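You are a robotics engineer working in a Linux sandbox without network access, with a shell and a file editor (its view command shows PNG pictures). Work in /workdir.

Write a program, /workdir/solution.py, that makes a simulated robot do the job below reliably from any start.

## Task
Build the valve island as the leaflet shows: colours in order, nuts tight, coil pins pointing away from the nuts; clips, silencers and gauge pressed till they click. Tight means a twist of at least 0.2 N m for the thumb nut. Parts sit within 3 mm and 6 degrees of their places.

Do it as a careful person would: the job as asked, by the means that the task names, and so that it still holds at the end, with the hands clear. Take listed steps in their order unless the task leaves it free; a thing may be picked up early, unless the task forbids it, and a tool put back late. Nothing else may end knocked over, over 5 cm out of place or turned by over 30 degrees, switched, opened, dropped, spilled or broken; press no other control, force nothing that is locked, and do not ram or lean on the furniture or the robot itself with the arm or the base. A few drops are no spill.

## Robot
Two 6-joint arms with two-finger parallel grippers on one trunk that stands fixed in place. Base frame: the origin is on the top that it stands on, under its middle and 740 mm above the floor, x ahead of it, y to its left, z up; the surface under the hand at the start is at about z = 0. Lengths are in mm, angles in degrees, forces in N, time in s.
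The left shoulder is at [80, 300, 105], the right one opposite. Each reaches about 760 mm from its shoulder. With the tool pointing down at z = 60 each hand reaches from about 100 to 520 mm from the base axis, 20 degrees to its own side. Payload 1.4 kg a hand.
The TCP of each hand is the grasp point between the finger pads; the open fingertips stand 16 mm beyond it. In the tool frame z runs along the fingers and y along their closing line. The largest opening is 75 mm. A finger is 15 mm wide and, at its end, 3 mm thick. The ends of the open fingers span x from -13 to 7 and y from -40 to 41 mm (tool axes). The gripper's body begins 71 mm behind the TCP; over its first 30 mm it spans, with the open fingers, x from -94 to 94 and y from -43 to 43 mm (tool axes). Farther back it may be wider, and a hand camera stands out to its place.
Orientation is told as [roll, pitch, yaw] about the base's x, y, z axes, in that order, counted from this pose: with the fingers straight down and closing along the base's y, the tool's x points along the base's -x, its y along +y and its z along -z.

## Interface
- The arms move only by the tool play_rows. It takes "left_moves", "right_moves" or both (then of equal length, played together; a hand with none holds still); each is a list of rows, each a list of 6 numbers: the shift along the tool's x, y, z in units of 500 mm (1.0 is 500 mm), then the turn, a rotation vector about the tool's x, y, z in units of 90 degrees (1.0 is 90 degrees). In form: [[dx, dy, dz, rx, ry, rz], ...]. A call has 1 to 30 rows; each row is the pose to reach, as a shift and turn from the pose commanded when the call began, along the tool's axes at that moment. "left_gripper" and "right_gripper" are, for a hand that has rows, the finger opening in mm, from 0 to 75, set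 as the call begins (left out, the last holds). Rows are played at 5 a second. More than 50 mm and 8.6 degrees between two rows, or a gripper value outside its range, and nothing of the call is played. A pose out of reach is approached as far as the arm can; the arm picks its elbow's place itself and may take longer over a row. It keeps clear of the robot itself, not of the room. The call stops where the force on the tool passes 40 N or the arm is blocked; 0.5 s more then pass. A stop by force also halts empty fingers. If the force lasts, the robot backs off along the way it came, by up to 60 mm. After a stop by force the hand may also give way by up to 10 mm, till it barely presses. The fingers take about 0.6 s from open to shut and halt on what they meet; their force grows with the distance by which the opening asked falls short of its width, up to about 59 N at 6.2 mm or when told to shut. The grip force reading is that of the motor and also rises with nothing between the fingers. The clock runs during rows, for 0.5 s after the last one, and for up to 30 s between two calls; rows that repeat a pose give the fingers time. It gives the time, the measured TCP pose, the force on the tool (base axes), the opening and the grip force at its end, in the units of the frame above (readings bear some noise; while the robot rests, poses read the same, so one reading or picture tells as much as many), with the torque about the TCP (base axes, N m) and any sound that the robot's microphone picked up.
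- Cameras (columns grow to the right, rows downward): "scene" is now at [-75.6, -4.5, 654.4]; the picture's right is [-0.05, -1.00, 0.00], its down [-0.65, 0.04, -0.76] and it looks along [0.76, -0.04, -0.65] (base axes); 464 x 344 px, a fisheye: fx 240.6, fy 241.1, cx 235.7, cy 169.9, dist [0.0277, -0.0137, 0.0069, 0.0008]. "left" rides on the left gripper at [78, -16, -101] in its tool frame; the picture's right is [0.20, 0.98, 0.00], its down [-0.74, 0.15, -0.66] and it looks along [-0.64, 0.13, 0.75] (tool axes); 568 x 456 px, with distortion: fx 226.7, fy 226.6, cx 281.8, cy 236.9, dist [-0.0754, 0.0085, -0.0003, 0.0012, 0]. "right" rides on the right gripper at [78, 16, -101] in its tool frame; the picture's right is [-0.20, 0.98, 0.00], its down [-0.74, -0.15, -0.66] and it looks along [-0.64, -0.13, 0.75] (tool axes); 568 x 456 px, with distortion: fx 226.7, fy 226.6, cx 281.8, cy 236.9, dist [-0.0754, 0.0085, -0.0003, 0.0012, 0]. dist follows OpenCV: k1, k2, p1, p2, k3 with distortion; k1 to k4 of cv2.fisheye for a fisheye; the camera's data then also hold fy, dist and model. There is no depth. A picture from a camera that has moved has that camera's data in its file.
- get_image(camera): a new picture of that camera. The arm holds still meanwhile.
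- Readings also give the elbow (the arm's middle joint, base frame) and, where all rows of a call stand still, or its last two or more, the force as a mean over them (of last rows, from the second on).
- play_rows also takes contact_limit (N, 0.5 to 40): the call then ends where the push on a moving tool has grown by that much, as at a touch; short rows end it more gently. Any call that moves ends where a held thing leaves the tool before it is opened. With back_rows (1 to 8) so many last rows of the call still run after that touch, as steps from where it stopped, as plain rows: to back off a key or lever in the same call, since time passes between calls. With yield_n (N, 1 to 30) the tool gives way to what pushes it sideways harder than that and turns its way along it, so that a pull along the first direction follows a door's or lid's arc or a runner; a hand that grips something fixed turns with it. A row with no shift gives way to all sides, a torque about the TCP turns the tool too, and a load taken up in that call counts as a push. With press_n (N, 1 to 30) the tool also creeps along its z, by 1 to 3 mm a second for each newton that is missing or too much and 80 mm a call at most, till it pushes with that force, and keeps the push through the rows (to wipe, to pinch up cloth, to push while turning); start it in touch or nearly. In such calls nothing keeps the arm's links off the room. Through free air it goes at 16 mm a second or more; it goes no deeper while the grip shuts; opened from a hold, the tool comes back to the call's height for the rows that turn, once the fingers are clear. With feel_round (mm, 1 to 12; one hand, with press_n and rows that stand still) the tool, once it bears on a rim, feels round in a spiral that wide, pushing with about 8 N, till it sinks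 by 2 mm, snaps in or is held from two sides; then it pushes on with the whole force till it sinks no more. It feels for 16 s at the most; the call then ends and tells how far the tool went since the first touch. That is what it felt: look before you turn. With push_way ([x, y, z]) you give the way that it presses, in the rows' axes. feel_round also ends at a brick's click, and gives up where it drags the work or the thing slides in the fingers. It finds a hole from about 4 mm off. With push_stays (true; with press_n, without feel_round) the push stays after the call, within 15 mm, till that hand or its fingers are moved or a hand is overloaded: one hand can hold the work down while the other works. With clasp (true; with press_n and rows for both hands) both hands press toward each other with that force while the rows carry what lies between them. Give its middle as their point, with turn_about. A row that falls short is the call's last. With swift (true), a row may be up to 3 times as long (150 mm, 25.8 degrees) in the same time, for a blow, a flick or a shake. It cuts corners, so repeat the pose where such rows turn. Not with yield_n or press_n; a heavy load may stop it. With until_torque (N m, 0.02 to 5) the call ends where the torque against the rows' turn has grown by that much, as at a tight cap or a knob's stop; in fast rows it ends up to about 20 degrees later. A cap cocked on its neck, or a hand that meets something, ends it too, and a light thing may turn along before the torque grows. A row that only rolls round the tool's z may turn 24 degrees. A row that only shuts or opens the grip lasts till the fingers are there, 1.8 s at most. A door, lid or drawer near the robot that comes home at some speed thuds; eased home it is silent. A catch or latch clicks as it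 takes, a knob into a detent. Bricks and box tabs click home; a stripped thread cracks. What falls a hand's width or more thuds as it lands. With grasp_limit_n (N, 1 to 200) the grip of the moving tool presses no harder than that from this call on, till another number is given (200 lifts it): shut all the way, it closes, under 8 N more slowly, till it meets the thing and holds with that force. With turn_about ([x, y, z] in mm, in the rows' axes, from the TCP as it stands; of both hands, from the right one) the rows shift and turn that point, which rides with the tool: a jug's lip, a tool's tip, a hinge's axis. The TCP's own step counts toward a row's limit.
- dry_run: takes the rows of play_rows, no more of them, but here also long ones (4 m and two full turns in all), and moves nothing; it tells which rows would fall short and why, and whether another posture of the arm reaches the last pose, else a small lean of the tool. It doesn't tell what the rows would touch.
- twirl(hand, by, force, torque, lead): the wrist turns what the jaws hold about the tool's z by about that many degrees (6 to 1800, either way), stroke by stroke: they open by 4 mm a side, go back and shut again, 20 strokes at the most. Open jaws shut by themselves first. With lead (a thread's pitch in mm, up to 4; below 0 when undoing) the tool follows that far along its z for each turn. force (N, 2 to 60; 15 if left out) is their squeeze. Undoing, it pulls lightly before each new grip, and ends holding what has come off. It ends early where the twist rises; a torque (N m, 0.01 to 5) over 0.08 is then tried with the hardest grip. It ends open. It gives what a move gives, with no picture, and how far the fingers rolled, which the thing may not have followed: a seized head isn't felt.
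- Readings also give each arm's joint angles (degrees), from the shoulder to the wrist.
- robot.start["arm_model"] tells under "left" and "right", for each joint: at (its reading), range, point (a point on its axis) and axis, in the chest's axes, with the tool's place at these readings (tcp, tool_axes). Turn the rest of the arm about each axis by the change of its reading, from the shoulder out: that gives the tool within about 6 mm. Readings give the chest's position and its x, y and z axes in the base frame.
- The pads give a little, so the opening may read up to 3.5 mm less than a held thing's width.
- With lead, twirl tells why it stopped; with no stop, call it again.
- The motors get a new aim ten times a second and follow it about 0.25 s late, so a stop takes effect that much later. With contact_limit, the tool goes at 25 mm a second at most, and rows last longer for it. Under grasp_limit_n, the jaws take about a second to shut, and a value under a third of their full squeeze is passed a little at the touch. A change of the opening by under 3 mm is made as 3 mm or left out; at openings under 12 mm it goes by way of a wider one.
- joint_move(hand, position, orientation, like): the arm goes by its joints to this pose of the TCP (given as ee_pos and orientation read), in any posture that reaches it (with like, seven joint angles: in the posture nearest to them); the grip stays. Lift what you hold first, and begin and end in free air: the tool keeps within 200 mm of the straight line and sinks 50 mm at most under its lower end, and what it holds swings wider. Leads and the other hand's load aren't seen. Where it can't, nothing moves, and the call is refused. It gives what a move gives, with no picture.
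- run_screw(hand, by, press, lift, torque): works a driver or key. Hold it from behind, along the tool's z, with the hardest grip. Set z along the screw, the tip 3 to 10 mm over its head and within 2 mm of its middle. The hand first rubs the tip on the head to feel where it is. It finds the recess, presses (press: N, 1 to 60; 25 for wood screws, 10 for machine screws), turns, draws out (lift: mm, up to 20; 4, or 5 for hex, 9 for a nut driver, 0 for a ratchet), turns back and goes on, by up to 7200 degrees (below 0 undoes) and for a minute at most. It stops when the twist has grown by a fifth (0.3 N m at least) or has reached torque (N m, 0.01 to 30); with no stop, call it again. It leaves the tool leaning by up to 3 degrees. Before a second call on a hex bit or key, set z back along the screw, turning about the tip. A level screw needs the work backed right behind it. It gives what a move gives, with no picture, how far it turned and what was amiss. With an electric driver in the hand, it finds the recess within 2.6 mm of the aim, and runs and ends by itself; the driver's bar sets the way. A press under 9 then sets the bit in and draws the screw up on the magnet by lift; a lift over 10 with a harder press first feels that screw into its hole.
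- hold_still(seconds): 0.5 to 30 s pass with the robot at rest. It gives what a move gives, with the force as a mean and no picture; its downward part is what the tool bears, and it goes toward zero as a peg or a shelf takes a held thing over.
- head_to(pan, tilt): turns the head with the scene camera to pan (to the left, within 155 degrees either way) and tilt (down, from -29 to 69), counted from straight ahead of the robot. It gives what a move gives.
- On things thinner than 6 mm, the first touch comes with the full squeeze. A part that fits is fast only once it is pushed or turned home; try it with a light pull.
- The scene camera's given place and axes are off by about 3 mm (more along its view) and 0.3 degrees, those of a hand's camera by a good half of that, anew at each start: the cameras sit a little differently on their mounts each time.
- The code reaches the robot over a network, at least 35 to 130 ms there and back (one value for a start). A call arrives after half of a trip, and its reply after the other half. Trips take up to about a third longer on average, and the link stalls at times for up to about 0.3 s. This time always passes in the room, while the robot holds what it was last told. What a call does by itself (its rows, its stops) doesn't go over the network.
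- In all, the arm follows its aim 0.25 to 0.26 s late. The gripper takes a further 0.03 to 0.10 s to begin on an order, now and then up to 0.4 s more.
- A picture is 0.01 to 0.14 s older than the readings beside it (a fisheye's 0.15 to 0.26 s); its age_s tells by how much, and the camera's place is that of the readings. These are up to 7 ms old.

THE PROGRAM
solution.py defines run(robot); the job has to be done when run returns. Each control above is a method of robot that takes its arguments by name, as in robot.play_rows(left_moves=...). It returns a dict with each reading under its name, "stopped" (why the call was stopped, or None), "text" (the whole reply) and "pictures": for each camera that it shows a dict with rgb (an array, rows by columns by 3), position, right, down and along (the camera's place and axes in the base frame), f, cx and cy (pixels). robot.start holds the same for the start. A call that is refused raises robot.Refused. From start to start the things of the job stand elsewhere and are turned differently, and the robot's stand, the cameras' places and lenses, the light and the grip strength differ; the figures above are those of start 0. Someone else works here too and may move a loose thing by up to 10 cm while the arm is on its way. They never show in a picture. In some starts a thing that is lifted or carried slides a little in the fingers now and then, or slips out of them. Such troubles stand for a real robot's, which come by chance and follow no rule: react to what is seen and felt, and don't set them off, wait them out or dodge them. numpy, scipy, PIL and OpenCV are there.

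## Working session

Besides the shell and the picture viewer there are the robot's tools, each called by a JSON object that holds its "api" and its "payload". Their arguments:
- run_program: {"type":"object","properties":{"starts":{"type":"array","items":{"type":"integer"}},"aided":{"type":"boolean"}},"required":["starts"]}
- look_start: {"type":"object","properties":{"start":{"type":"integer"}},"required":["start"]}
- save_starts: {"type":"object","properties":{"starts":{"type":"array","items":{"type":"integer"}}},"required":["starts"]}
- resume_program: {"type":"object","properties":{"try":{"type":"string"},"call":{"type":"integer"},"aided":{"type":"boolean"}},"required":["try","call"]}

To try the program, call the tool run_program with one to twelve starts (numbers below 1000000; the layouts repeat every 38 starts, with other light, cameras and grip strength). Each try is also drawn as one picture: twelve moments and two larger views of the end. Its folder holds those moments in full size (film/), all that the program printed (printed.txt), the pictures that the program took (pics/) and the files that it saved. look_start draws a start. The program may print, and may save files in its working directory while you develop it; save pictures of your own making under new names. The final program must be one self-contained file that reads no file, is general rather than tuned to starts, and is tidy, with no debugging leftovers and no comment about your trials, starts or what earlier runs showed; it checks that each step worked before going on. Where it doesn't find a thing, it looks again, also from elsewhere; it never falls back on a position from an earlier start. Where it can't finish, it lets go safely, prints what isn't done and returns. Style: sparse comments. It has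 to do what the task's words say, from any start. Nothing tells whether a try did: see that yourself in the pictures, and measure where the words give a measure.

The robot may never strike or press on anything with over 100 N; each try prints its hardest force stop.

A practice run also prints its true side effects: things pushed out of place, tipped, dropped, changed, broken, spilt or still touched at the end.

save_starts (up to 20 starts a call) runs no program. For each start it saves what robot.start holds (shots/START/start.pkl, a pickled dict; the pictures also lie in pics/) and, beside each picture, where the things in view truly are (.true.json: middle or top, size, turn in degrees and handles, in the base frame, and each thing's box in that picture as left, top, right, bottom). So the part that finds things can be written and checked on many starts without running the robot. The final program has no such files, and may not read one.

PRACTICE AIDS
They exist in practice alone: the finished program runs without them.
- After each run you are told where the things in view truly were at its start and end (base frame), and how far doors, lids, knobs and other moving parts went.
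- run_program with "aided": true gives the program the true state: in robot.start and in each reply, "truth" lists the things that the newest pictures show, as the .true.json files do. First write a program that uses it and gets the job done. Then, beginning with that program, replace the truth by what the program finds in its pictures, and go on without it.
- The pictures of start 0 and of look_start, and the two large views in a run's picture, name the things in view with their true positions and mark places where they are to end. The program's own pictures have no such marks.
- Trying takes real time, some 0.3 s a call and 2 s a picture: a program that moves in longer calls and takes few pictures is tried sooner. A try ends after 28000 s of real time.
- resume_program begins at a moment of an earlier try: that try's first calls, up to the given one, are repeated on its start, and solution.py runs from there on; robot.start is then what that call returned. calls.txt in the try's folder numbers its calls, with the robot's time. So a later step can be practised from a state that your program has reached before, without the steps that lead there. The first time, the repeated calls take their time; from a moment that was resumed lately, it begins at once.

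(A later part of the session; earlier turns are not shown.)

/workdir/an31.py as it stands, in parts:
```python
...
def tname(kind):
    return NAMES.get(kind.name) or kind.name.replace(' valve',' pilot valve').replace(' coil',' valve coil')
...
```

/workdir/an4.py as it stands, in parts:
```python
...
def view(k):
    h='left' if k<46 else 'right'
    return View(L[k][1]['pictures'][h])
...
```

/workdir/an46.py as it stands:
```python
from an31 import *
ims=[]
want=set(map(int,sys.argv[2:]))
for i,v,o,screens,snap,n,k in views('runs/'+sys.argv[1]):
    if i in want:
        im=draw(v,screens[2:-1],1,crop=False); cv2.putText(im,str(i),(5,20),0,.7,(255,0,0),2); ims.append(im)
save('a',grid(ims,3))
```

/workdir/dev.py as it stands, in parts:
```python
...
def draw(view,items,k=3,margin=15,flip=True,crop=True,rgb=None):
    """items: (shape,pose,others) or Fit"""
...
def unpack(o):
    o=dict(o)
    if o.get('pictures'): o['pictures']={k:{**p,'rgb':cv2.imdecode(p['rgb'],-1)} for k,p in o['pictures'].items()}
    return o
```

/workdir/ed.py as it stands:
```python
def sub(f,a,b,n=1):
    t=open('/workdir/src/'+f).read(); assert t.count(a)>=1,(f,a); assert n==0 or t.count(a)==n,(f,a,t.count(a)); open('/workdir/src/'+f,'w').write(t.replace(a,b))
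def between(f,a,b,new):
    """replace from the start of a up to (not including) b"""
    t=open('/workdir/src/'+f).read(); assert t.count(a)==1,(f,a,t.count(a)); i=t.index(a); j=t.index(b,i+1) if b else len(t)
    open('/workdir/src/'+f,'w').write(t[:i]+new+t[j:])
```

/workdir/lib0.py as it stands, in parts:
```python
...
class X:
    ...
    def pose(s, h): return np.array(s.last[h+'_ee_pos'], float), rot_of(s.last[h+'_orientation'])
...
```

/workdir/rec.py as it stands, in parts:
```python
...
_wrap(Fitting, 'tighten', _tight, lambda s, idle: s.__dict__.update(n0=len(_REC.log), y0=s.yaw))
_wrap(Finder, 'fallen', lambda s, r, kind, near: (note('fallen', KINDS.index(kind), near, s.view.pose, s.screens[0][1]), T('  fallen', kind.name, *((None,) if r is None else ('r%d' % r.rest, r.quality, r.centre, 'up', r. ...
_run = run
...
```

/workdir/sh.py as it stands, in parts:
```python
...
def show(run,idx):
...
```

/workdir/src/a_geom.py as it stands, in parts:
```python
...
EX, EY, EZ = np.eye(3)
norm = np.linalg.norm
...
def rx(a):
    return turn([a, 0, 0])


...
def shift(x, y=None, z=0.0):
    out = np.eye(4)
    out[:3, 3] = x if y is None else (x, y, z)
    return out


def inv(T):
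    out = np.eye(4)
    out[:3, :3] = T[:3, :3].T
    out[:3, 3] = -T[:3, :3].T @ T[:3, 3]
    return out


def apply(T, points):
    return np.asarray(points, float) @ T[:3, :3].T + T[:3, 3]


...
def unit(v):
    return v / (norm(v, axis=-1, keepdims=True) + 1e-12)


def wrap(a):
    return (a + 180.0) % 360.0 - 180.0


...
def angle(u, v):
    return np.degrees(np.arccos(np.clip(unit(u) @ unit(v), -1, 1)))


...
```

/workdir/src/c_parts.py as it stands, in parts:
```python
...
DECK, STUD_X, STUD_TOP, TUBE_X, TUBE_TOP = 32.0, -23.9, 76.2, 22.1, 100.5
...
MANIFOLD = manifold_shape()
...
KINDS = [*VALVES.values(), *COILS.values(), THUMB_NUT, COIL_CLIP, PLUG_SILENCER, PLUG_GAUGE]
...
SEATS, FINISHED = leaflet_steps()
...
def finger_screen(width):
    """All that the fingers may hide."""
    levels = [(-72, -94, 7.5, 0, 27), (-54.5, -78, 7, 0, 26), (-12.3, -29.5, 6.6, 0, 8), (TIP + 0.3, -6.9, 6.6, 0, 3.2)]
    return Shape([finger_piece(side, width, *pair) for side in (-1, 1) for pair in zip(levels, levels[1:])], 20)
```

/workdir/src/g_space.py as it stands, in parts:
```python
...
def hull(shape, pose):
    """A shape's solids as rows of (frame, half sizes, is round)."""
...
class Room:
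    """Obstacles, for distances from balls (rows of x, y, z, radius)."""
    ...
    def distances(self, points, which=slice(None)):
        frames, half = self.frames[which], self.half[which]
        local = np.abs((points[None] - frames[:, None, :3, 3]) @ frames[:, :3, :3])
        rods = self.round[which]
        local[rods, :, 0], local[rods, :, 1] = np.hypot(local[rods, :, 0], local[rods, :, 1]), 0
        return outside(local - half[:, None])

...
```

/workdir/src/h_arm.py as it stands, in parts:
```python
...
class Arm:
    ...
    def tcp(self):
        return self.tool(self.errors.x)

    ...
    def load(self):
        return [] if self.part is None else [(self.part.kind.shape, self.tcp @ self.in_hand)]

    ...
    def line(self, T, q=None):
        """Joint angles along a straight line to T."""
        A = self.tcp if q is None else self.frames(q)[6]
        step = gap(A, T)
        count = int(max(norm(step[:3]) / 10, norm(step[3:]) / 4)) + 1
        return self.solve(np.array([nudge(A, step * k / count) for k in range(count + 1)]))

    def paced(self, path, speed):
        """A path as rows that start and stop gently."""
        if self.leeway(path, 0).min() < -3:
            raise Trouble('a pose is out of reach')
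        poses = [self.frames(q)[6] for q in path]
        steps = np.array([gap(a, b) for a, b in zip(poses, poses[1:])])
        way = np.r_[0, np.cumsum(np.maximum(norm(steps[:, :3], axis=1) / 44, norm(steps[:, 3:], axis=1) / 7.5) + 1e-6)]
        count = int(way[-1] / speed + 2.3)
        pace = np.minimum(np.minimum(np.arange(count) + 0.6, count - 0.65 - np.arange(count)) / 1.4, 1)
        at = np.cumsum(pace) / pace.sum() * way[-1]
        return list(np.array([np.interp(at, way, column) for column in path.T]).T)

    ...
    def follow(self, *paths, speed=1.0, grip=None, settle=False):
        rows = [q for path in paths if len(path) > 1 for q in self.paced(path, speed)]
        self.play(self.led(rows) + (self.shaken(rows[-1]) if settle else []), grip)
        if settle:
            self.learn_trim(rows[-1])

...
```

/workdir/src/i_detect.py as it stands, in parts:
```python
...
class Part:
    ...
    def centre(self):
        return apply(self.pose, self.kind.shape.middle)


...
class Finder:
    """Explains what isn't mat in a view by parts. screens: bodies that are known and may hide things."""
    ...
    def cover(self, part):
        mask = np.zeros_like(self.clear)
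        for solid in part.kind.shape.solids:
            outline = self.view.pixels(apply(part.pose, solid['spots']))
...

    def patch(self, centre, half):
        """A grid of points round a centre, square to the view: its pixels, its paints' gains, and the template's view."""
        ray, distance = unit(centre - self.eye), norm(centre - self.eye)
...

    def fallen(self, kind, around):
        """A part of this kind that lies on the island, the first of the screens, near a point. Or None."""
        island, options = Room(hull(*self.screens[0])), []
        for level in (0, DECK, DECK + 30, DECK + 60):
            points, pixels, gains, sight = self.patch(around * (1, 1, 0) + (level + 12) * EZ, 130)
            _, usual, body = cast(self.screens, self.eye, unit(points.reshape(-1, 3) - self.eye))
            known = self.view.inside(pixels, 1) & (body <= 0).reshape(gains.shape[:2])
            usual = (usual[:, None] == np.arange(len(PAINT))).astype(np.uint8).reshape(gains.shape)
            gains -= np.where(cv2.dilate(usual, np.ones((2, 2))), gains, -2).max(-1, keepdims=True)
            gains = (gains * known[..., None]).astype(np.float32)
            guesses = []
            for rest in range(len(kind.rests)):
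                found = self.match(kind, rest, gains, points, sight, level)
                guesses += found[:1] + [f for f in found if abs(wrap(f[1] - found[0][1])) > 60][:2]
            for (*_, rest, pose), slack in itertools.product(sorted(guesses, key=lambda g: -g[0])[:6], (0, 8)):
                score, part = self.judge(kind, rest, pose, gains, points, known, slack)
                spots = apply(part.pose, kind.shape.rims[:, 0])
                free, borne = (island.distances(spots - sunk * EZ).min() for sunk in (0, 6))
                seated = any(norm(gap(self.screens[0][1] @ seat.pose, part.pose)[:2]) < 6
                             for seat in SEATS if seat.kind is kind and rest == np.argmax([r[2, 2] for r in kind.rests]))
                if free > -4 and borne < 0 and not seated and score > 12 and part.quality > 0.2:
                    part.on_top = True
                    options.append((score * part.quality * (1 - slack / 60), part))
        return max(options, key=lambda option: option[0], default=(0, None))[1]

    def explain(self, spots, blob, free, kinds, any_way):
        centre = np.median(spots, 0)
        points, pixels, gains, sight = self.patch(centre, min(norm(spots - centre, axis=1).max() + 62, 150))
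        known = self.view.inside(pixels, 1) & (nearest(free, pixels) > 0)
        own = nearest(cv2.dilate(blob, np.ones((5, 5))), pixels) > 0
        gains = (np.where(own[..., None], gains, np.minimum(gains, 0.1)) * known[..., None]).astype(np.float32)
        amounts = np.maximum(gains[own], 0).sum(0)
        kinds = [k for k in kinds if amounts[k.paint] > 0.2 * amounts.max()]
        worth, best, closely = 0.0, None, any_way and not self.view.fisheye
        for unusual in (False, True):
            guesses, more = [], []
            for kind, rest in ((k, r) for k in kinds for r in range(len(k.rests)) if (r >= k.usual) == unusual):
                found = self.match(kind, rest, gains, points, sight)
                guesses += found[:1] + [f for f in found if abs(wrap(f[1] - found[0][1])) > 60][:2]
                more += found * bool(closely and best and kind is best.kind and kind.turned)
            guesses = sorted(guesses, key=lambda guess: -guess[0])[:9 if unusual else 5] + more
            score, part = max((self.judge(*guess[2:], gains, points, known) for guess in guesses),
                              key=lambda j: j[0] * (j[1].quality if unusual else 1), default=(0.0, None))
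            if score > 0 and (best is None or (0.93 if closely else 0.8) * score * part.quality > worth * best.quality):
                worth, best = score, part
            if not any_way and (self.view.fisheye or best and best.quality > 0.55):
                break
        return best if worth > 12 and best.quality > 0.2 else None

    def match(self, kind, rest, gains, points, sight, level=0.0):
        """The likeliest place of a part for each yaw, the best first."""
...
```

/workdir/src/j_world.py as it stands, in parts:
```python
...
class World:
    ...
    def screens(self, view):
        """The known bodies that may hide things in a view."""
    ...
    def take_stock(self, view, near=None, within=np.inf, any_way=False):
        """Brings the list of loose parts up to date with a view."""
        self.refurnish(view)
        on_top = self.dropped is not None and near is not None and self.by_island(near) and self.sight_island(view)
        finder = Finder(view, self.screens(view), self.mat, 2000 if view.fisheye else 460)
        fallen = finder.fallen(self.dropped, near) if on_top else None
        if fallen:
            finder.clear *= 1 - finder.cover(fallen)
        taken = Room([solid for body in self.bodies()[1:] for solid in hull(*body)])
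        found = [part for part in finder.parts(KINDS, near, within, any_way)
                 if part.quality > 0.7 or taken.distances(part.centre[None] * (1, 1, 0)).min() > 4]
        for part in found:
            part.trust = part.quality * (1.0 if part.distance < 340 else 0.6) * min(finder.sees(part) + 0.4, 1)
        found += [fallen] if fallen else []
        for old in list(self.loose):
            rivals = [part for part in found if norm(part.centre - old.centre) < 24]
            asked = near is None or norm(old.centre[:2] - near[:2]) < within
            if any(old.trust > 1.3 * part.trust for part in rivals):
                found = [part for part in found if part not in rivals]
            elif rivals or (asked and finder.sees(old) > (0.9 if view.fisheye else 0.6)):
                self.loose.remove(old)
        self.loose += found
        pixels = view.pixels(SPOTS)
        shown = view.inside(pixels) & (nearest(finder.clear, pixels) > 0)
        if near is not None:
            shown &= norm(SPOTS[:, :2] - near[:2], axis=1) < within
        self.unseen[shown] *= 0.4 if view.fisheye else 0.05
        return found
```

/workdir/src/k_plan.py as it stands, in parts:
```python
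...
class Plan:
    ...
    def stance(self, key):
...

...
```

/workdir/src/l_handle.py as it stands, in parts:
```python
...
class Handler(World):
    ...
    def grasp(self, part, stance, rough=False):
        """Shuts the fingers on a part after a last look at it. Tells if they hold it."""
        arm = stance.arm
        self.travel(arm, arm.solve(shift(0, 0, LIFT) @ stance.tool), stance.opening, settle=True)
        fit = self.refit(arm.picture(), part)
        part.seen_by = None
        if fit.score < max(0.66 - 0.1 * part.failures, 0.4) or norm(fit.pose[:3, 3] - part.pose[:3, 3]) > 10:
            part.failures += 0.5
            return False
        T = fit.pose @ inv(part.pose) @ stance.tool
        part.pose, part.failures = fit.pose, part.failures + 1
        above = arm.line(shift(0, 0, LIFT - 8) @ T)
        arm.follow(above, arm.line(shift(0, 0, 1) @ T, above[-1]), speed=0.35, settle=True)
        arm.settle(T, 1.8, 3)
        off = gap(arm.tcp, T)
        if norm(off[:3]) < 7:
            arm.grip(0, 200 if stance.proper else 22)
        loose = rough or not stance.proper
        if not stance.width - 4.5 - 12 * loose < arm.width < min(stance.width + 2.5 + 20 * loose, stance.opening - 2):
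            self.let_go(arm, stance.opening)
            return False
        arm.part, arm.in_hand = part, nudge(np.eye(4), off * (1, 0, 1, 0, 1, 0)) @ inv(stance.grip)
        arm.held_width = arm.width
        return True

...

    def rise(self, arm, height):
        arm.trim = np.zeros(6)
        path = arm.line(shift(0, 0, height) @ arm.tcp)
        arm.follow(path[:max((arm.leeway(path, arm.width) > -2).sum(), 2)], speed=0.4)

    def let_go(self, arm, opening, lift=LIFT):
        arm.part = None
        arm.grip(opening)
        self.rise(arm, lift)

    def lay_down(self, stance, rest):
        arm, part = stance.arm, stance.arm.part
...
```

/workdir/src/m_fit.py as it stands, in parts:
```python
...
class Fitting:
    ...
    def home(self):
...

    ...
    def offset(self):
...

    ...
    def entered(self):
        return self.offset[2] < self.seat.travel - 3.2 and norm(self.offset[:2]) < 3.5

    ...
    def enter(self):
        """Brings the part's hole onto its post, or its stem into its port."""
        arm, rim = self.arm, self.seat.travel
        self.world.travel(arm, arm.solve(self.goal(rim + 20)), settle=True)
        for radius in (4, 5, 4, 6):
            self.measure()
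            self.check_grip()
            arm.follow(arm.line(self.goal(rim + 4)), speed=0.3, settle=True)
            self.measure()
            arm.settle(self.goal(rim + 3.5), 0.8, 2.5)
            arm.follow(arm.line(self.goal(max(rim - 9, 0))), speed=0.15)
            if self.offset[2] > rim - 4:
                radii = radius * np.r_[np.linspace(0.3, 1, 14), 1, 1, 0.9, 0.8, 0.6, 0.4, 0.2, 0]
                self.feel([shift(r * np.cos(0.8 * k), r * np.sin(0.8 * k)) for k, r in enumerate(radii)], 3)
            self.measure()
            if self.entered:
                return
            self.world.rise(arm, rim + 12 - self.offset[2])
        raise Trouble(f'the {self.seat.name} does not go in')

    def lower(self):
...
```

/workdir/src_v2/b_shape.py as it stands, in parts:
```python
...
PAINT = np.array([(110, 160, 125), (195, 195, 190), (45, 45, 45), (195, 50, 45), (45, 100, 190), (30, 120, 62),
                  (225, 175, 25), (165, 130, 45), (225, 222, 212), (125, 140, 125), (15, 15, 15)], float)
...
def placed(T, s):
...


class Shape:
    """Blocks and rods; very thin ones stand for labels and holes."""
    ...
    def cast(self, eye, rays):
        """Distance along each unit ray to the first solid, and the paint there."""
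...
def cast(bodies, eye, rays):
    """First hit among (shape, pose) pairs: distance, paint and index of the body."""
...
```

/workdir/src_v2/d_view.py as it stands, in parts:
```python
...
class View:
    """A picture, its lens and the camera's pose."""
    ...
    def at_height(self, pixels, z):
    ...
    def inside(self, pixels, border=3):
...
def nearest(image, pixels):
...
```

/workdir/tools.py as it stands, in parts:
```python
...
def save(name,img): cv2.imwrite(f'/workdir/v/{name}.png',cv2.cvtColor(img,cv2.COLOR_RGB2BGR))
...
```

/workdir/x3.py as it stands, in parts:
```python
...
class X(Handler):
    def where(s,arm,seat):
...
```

```bash
cd /workdir; cat > an62.py <<'E'
from dev import *
from an31 import tname
import pickle,sys,time
D=pickle.load(open('fall.pkl','rb')); S=list(SEATS); a,b=int(sys.argv[1]),int(sys.argv[2]); last=None; line=''
for x in [x for x in D if x['s'] in ((8,9,13,11,24),(35,12,15,23))[a]]:
    kind=KINDS[x['kind']]; M=x['M']; island=Shape(MANIFOLD.solids+[placed(S[k].pose,s) for k in x['done'] for s in S[k].kind.shape.solids])
    v=View(unpack(x['o'])['pictures'][x['arm']]); v.pose=x['pose']; v.blind[322:]=1
    seats=[(M@S[k].pose)[:2,3] for k in x['done'] if S[k].kind is kind]
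    ts=[t for t in x['o']['truth'] if t['name']==tname(kind) and t['centre'][2]>36 and all(norm(apply(inv(M),np.r_[t['centre'][:2],0])[:2]-apply(S[k].pose,kind.shape.middle)[:2])>14 for k in x['done'] if S[k].kind is kind)]
    t0=time.time(); F=Finder(v,[(island,M),(finger_screen(round(x['w'])),x['tcp'])],np.array([[-40,900],[-900,900]]),460); p=F.fallen(kind,x['near'])
    if (x['s'],x['d'])!=last: print(line); line=f"{x['s']}/{x['d']} {kind.name} {[(t['centre'],t['tilt']) for t in ts]}:"; last=x['s'],x['d']
    line+=' | '+('-' if p is None else 'q%.2f %s t%.0f'%(p.quality,p.centre.round().astype(int),angle(p.pose[:3,2],EZ)))+' %.0fs'%(time.time()-t0)
print(line)
E
python an62.py 0 0 > logs/f0 & python an62.py 1 0 > logs/f1; wait; cat logs/f0 logs/f1 | sed 's/\.0//g'
```

```text
8/65 blue valve []: | - 5s | - 6s | - 5s
8/121 silver valve [([351, -213, 67], 0)]: | - 7s | - 6s | - 5s
9/79 blue valve []: | - 6s | q0.26 [330 -64  66] t0 5s | q0.39 [329 -66  41] t84 5s | - 5s
9/161 silver valve [([332, -232, 48], 90)]: | - 5s | - 5s | - 6s
13/63 blue valve [([298, -125, 99], 7)]: | q0.55 [ 305 -144   79] t93 5s | q0.67 [297 -95  72] t12 4s | q0.68 [ 311 -100   70] t11 5s | q0.67 [301 -96  71] t12 4s
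11/141 black coil [([346, -92, 47], 0)]: | q0.64 [348 -94  47] t0 5s | - 6s | - 5s | - 3s
11/200 green coil [([341, -207, 72], 54)]: | q0.28 [ 336 -205   76] t90 5s | q0.43 [ 342 -215   74] t90 4s | q0.32 [ 341 -220   76] t104 4s | q0.35 [ 341 -220   76] t76 4s
24/165 black coil [([352, -152, 71], 52)]: | q0.39 [ 339 -151   83] t90 4s | q0.41 [ 344 -160   77] t99 3s | q0.37 [ 347 -155   75] t100 4s | q0.38 [ 342 -160   77] t0 4s

35/176 black coil []: | - 6s
35/219 green coil [([334, 47, 71], 46)]: | q0.22 [329  53  77] t180 6s | q0.20 [337  48  75] t176 7s | - 5s | - 7s
12/62 silencer [([309, -297, 56], 0)]: | - 2s | - 2s | - 2s | - 2s
12/171 gauge []: | - 3s | - 3s | - 3s | - 3s
12/384 silencer []: | - 2s | - 2s | - 2s | - 2s
15/59 silencer []: | - 2s | - 2s | - 2s | - 2s
15/194 gauge []: | q0.29 [ 362 -293   78] t88 3s | - 3s | - 2s
15/252 silencer []: | - 2s | - 3s | q0.46 [ 292 -367   23] t173 3s | - 3s
23/48 silencer [([291, -279, 56], 0)]: | - 2s | - 2s | - 2s | - 2s
23/150 gauge []: | q0.60 [ 279 -328   53] t0 3s | - 3s | q0.54 [ 279 -328   52] t0 3s
23/197 silencer [([311, -260, 41], 91)]: | - 2s | - 2s | - 2s | - 2s
```

```bash
cd /workdir; cat > an63.py <<'E'
from dev import *
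import pickle,sys,time
D=pickle.load(open('fall.pkl','rb')); S=list(SEATS)
x=[x for x in D if (x['s'],x['d'])==(int(sys.argv[1]),int(sys.argv[2]))][int(sys.argv[3])]
kind=KINDS[x['kind']]; M=x['M']; island=Shape(MANIFOLD.solids+[placed(S[k].pose,s) for k in x['done'] for s in S[k].kind.shape.solids])
v=View(unpack(x['o'])['pictures'][x['arm']]); v.pose=x['pose']; v.blind[322:]=1
F=Finder(v,[(island,M),(finger_screen(round(x['w'])),x['tcp'])],np.array([[-40,900],[-900,900]]),460); f=F.judge; J=[]; R=Room(hull(island,M))
def judge(*a):
    w,p=f(*a); spots=apply(p.pose,kind.shape.rims[:,0]); J.append((w*p.quality,'%.0f q%.2f r%d'%(w,p.quality,p.rest),p.centre.round(),a[-1],[R.distances(spots-s*EZ).min().round(1) for s in (0,6)],p)); return w,p
F.judge=judge; print(x['i'],F.fallen(kind,x['near'])); J.sort(key=lambda j:-j[0])
for j in J[:6]: print(*j[1:-1])
save('a',np.hstack([cv2.resize(draw(v,[j[-1].body],margin=25),(260,260)) for j in J[:4]]))
E
python an63.py 12 62 0; python an63.py 23 48 1;  python an63.py 23 197 1; python an63.py 8 121 1
```

```text
67 None
70 q0.46 r0 [ 349. -256.  101.] 8 [np.float64(44.2), np.float64(38.2)]
68 q0.46 r0 [ 348. -257.  101.] 0 [np.float64(45.7), np.float64(39.7)]
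72 q0.39 r1 [ 361. -252.  114.] 8 [np.float64(54.3), np.float64(49.5)]
52 q0.53 r1 [ 498. -231.   53.] 8 [np.float64(145.1), np.float64(144.8)]
71 q0.38 r1 [ 357. -252.  115.] 0 [np.float64(52.1), np.float64(47.0)]
50 q0.50 r1 [ 494. -231.   55.] 0 [np.float64(140.4), np.float64(140.0)]
61 None
75 q0.42 r1 [ 365. -247.  115.] 8 [np.float64(58.1), np.float64(53.6)]
72 q0.40 r1 [ 364. -247.  115.] 0 [np.float64(57.9), np.float64(53.4)]
51 q0.56 r0 [ 427. -162.   41.] 0 [np.float64(59.7), np.float64(59.3)]
62 q0.43 r1 [ 397. -204.   85.] 0 [np.float64(57.2), np.float64(54.4)]
50 q0.53 r0 [ 429. -160.   39.] 8 [np.float64(61.3), np.float64(61.0)]
60 q0.43 r1 [ 398. -202.   84.] 8 [np.float64(58.4), np.float64(55.7)]
234 None
109 q0.46 r0 [ 360. -336.  101.] 8 [np.float64(37.5), np.float64(34.7)]
107 q0.45 r0 [ 360. -336.  101.] 0 [np.float64(37.2), np.float64(34.3)]
84 q0.54 r1 [ 331. -253.  114.] 8 [np.float64(14.9), np.float64(11.1)]
78 q0.46 r1 [ 332. -252.  116.] 0 [np.float64(18.4), np.float64(15.2)]
60 q0.48 r1 [ 380. -208.   85.] 8 [np.float64(43.6), np.float64(39.9)]
61 q0.47 r1 [ 379. -209.   85.] 0 [np.float64(42.6), np.float64(38.7)]
133 None
206 q0.42 r0 [ 439. -216.  127.] 8 [np.float64(64.3), np.float64(58.9)]
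222 q0.36 r0 [ 435. -215.  127.] 8 [np.float64(64.0), np.float64(58.7)]
198 q0.35 r0 [ 440. -217.  126.] 0 [np.float64(64.7), np.float64(59.2)]
176 q0.36 r0 [ 439. -214.  126.] 0 [np.float64(64.5), np.float64(59.3)]
128 q0.29 r0 [ 463. -185.   96.] 0 [np.float64(53.8), np.float64(50.7)]
131 q0.29 r0 [ 463. -184.   96.] 8 [np.float64(55.1), np.float64(52.5)]
```

```bash
cd /workdir; PYTHONPATH=. python - <<'E'
from ed import *
between('i_detect.py',"    def fallen(self","    def explain(",'''    def fallen(self, kind, around):
        """A part of this kind that lies on the island, the first of the screens, near a point. Or None."""
        island, frame, options = Room(hull(*self.screens[0])), self.screens[0][1], []
        seats = np.array([(frame @ seat.pose)[:3, 3] for seat in SEATS if seat.kind is kind])
        for level in (DECK, DECK + 30, DECK + 60):
            points, gains, known, sight = self.news(around * (1, 1, 0) + (level + 15) * EZ)
            guesses = []
            for rest in range(len(kind.rests)):
                found = self.match(kind, rest, gains, points, sight, level)
                guesses += found[:1] + [f for f in found if abs(wrap(f[1] - found[0][1])) > 60][:3]
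            for *_, rest, pose in sorted(guesses, key=lambda guess: -guess[0])[:8]:
                middle = shift(apply(pose, kind.shape.middle))
                wedged = [(shift(0, 0, -5) @ middle @ rx(a) @ inv(middle) @ pose, 12) for a in (-40, 40) if level == DECK + 30]
                for start, slack in [(pose, 0), (pose, 8)] + wedged:
                    score, part = self.judge(kind, rest, start, gains, points, known, slack)
                    spots = apply(part.pose, kind.shape.rims[:, 0])
                    free, borne = (island.distances(spots - sunk * EZ).min() for sunk in (0, 6))
                    seated = part.pose[2, 2] > 0.9 and norm((seats - part.pose[:3, 3])[:, :2], axis=1).min() < 6
                    if free > -4 - slack / 4 and borne < 0 and not seated and score > 12 and part.quality > 0.2:
                        part.on_top = True
                        options.append((score * part.quality * (1 - slack / 100), part))
        return max(options, key=lambda option: option[0], default=(0, None))[1]

    def news(self, centre):
        """A patch over the island, with gains that count from the paint that the island itself would show."""
        points, pixels, gains, sight = self.patch(centre, 130)
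        _, usual, body = cast(self.screens, self.eye, unit(points.reshape(-1, 3) - self.eye))
        usual = (usual[:, None] == np.arange(len(PAINT))).astype(np.uint8).reshape(gains.shape)
        gains -= np.where(cv2.dilate(usual, np.ones((2, 2))), gains, -2).max(-1, keepdims=True)
        known = self.view.inside(pixels, 1) & (body <= 0).reshape(gains.shape[:2])
        over = np.abs(apply(inv(self.screens[0][1]), self.view.at_height(pixels, centre[2]))[:, :2]) < (70, 170)
        gains = np.where(over.all(1).reshape(*known.shape, 1), gains, np.minimum(gains, 0)) * known[..., None]
        return points, gains.astype(np.float32), known, sight

''')
sub('m_fit.py',"and norm(self.offset[:2]) < 3.5","and norm(self.offset[:2]) < 5")
sub('m_fit.py','''            if self.entered:
                return
''','''            if self.entered:
                astray = self.home[:3, :2] @ self.offset[:2] * max(1 - 1.5 / (norm(self.offset[:2]) + 1e-9), 0)
                arm.in_hand = inv(arm.tcp) @ shift(-astray) @ arm.tcp @ arm.in_hand
                return
''')
sub('l_handle.py',"if not stance.width - 4.5 - 12 * loose < arm.width","if not max(stance.width - 4.5 - 12 * loose, 4) < arm.width")
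between('l_handle.py',"    def rise(self","    def let_go",'''    def rise(self, arm, height):
        """Goes straight up, or at the end of the reach up and a little inward."""
        arm.trim, inward = np.zeros(6), unit((arm.foot - arm.tcp[:3, 3]) * (1, 1, 0))
        for pull in (0, 0.3, 1):
            path = arm.line(shift(height * (EZ + pull * inward)) @ arm.tcp)
            leeway = arm.leeway(path, arm.width)
            path = path[np.minimum.accumulate(leeway) > min(leeway[0] - 1, -2)]
            if len(path) > 0.5 * len(leeway) + 0.5:
                return arm.follow(path, speed=0.4)

''')
sub('h_arm.py',"        if self.leeway(path, 0).min() < -3:\n","        leeway = self.leeway(path, 0)\n        if not np.isfinite(path).all() or leeway.min() < min(leeway[0] - 1.5, -3):\n")
E
python an62.py 0 0 > logs/f0 & python an62.py 1 0 > logs/f1; wait; cat logs/f0 logs/f1 | sed 's/\.0//g'
```

```text
8/65 blue valve []: | - 5s | - 4s | - 3s
8/121 silver valve [([351, -213, 67], 0)]: | q0.45 [ 349 -215   66] t0 5s | q0.21 [ 349 -215   66] t0 5s | - 5s
9/79 blue valve []: | q0.22 [322 -65  68] t7 3s | q0.32 [ 314 -108   75] t78 3s | - 3s | - 4s
9/161 silver valve [([332, -232, 48], 90)]: | q0.47 [ 338 -222   62] t2 3s | - 3s | - 3s
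13/63 blue valve [([298, -125, 99], 7)]: | q0.52 [ 337 -117   85] t44 4s | q0.45 [306 -94  70] t13 4s | q0.55 [311 -99  70] t11 4s | q0.44 [303 -96  71] t14 3s
11/141 black coil [([346, -92, 47], 0)]: | q0.66 [348 -94  47] t0 5s | - 2s | - 2s | - 2s
11/200 green coil [([341, -207, 72], 54)]: | q0.63 [ 344 -208   71] t54 7s | q0.67 [ 344 -210   70] t136 7s | q0.52 [ 338 -217   80] t46 6s | q0.60 [ 335 -223   87] t87 5s
24/165 black coil [([352, -152, 71], 52)]: | q0.61 [ 351 -147   70] t115 5s | q0.72 [ 355 -152   72] t52 4s | q0.72 [ 354 -151   71] t52 4s | q0.61 [ 353 -159   72] t55 4s

35/176 black coil []: | - 2s
35/219 green coil [([334, 47, 71], 46)]: | q0.61 [336  47  73] t46 5s | q0.65 [337  45  71] t47 5s | - 4s | q0.33 [324  44  73] t50 5s
12/62 silencer [([309, -297, 56], 0)]: | q0.59 [ 317 -293   51] t2 2s | - 1s | q0.40 [ 316 -293   50] t2 2s | - 2s
12/171 gauge []: | - 2s | - 1s | - 2s | - 2s
12/384 silencer []: | - 2s | - 3s | - 2s | - 2s
15/59 silencer []: | q0.61 [ 359 -314   53] t3 2s | - 2s | q0.36 [ 360 -314   50] t2 2s | - 2s
15/194 gauge []: | q0.32 [ 361 -314  102] t42 3s | q0.25 [ 306 -344   52] t0 3s | q0.25 [ 306 -345   53] t0 3s
15/252 silencer []: | - 2s | - 2s | - 2s | - 2s
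23/48 silencer [([291, -279, 56], 0)]: | q0.24 [ 297 -274   53] t3 2s | q0.40 [ 294 -272   51] t2 2s | q0.44 [ 296 -276   53] t2 2s | - 2s
23/150 gauge []: | q0.61 [ 279 -328   53] t0 3s | q0.30 [ 278 -327   52] t0 3s | q0.53 [ 279 -328   52] t0 3s
23/197 silencer [([311, -260, 41], 91)]: | q0.32 [ 356 -153   41] t90 2s | - 2s | - 1s | - 2s
```

```bash
cd /workdir; PYTHONPATH=. python - <<'E'
from ed import *
between('j_world.py',"        fallen = finder.fallen(self.dropped","        taken = Room","")
sub('j_world.py',"        found += [fallen] if fallen else []\n",'''        fallen = on_top and finder.fallen(self.dropped, near, [part.body for part in found if part.quality > 0.7])
        if fallen:
            found = [part for part in found if not nearest(finder.cover(fallen), view.pixels(part.centre))] + [fallen]
''')
sub('i_detect.py',"def fallen(self, kind, around):","def fallen(self, kind, around, others):")
sub('i_detect.py',"self.news(around * (1, 1, 0) + (level + 15) * EZ)","self.news(around * (1, 1, 0) + (level + 15) * EZ, others)")
sub('i_detect.py',"def news(self, centre):","def news(self, centre, others):")
sub('i_detect.py',"_, usual, body = cast(self.screens, self.eye","_, usual, body = cast(self.screens + others, self.eye")
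sub('i_detect.py',"and score > 12 and part.quality > 0.2:\n                        part.on_top","and score > 12 and part.quality > 0.28:\n                        part.on_top")
E
sed -i 's/lambda s, r, kind, near: (note/lambda s, r, kind, near, others: (note/' rec.py; sed -i "s/F.fallen(kind,x\['near'\])/F.fallen(kind,x['near'],[])/" an62.py an63.py
python an31.py runs/016_start8 136 139 142 145 149 153 | cut -c1-260; python an46.py runs/016_start8 136 139 145
```

```text
136 0.8s  | silver valve r0 true [('alve', 90)] lve0:334/0.76
139 0.8s  | silver valve r0 true [('alve', 90)] lve0:413/0.64 lve3:134/0.35 lve4:119/0.45
142 0.8s  | silver valve r0 true [] lve0:325/0.70
145 0.7s  | silver valve r0 true [('alve', 90)] lve0:387/0.59 lve4:122/0.43
149 0.7s  | silver valve r0 true [] lve0:325/0.74
153 0.7s  | silver valve r0 true [('alve', 90)] lve0:385/0.59 lve4:115/0.43Traceback (most recent call last):
  File "/workdir/an46.py", line 4, in <module>
    for i,v,o,screens,snap,n,k in views('runs/'+sys.argv[1]):
                                  ~~~~~^^^^^^^^^^^^^^^^^^^^^
  File "/workdir/an31.py", line 5, in views
    log,notes=pickle.load(open(run+'/log.pkl','rb')); snap=None
                          ~~~~^^^^^^^^^^^^^^^^^^^^^
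FileNotFoundError: [Errno 2] No such file or directory: 'runs/runs/016_start8/log.pkl'
```

View /workdir/v/a.png

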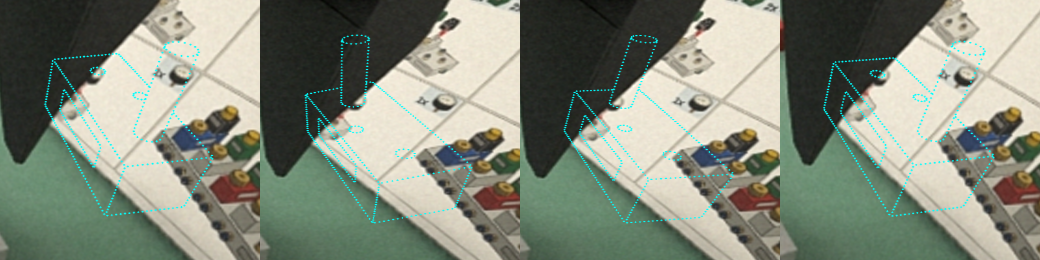

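```bash
cd /workdir && ls && wc -l src/*.py && python lint.py | grep -v "unused local" | head -30
```

```text
an1.py
an10.py
an11.py
an12.py
an13.py
an14.py
an15.py
an16.py
an17.py
an18.py
an19.py
an2.py
an20.py
an21.py
an22.py
an23.py
an24.py
an25.py
an26.py
an27.py
an28.py
an29.py
an3.py
an30.py
an31.py
an32.py
an33.py
an34.py
an35.py
an36.py
an4.py
an40.py
an41.py
an42.py
an43.py
an44.py
an45.py
an46.py
an47.py
an48.py
an49.py
an5.py
an50.py
an51.py
an52.py
an53.py
an54.py
an55.py
an56.py
an57.py
an58.py
an59.py
an6.py
an60.py
an61.py
an62.py
an63.py
an7.py
an8.py
an9.py
build.py
cal.pkl
cam0.py
col.pkl
dev.py
e1.py
e2.py
e3.py
ed.py
fall.pkl
kin_chk.py
lay.pkl
lib0.py
lint.py
logs
man.pkl
man38.pkl
man_cams.pkl
mock0.py
pics
rec.py
runs
self.pkl
sh.py
shots
solution.py
src
src_v1
src_v2
start0
tools.py
tr.py
v
x1.py
x2.py
x3.py
x4.py
x5.py
x6.py
    87 src/a_geom.py
   132 src/b_shape.py
   149 src/c_parts.py
   158 src/d_view.py
    49 src/e_kin.py
    74 src/f_bench.py
   132 src/g_space.py
   247 src/h_arm.py
   218 src/i_detect.py
   168 src/j_world.py
   289 src/k_plan.py
   317 src/l_handle.py
   197 src/m_fit.py
   146 src/n_job.py
  2363 total
undefined _REC in note
undefined _REC in T
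undefined _REC in lambda
undefined _REC in lambda
undefined _REC in _tight
undefined _REC in lambda
undefined _REC in run
unused globals ['_restore']
never read ['edges', 'good', 'told']
never set ['__dict__', '__traceback__', 'default_rng', 'extract_tb', 'format_exc', 'get_image', 'head_to', 'hold_still', 'joint_move', 'n0', 'normal', 'play_rows', 'process_time', 'suppress', 'uniform', 'write', 'y0']
long lines [1436, 1648, 1906, 2371, 2372, 2381, 2398, 2408, 2413, 2423, 2430, 2433, 2441, 2442, 2443, 2446, 2449, 2451, 2454, 2460, 2464, 2469, 2471, 2480]
```

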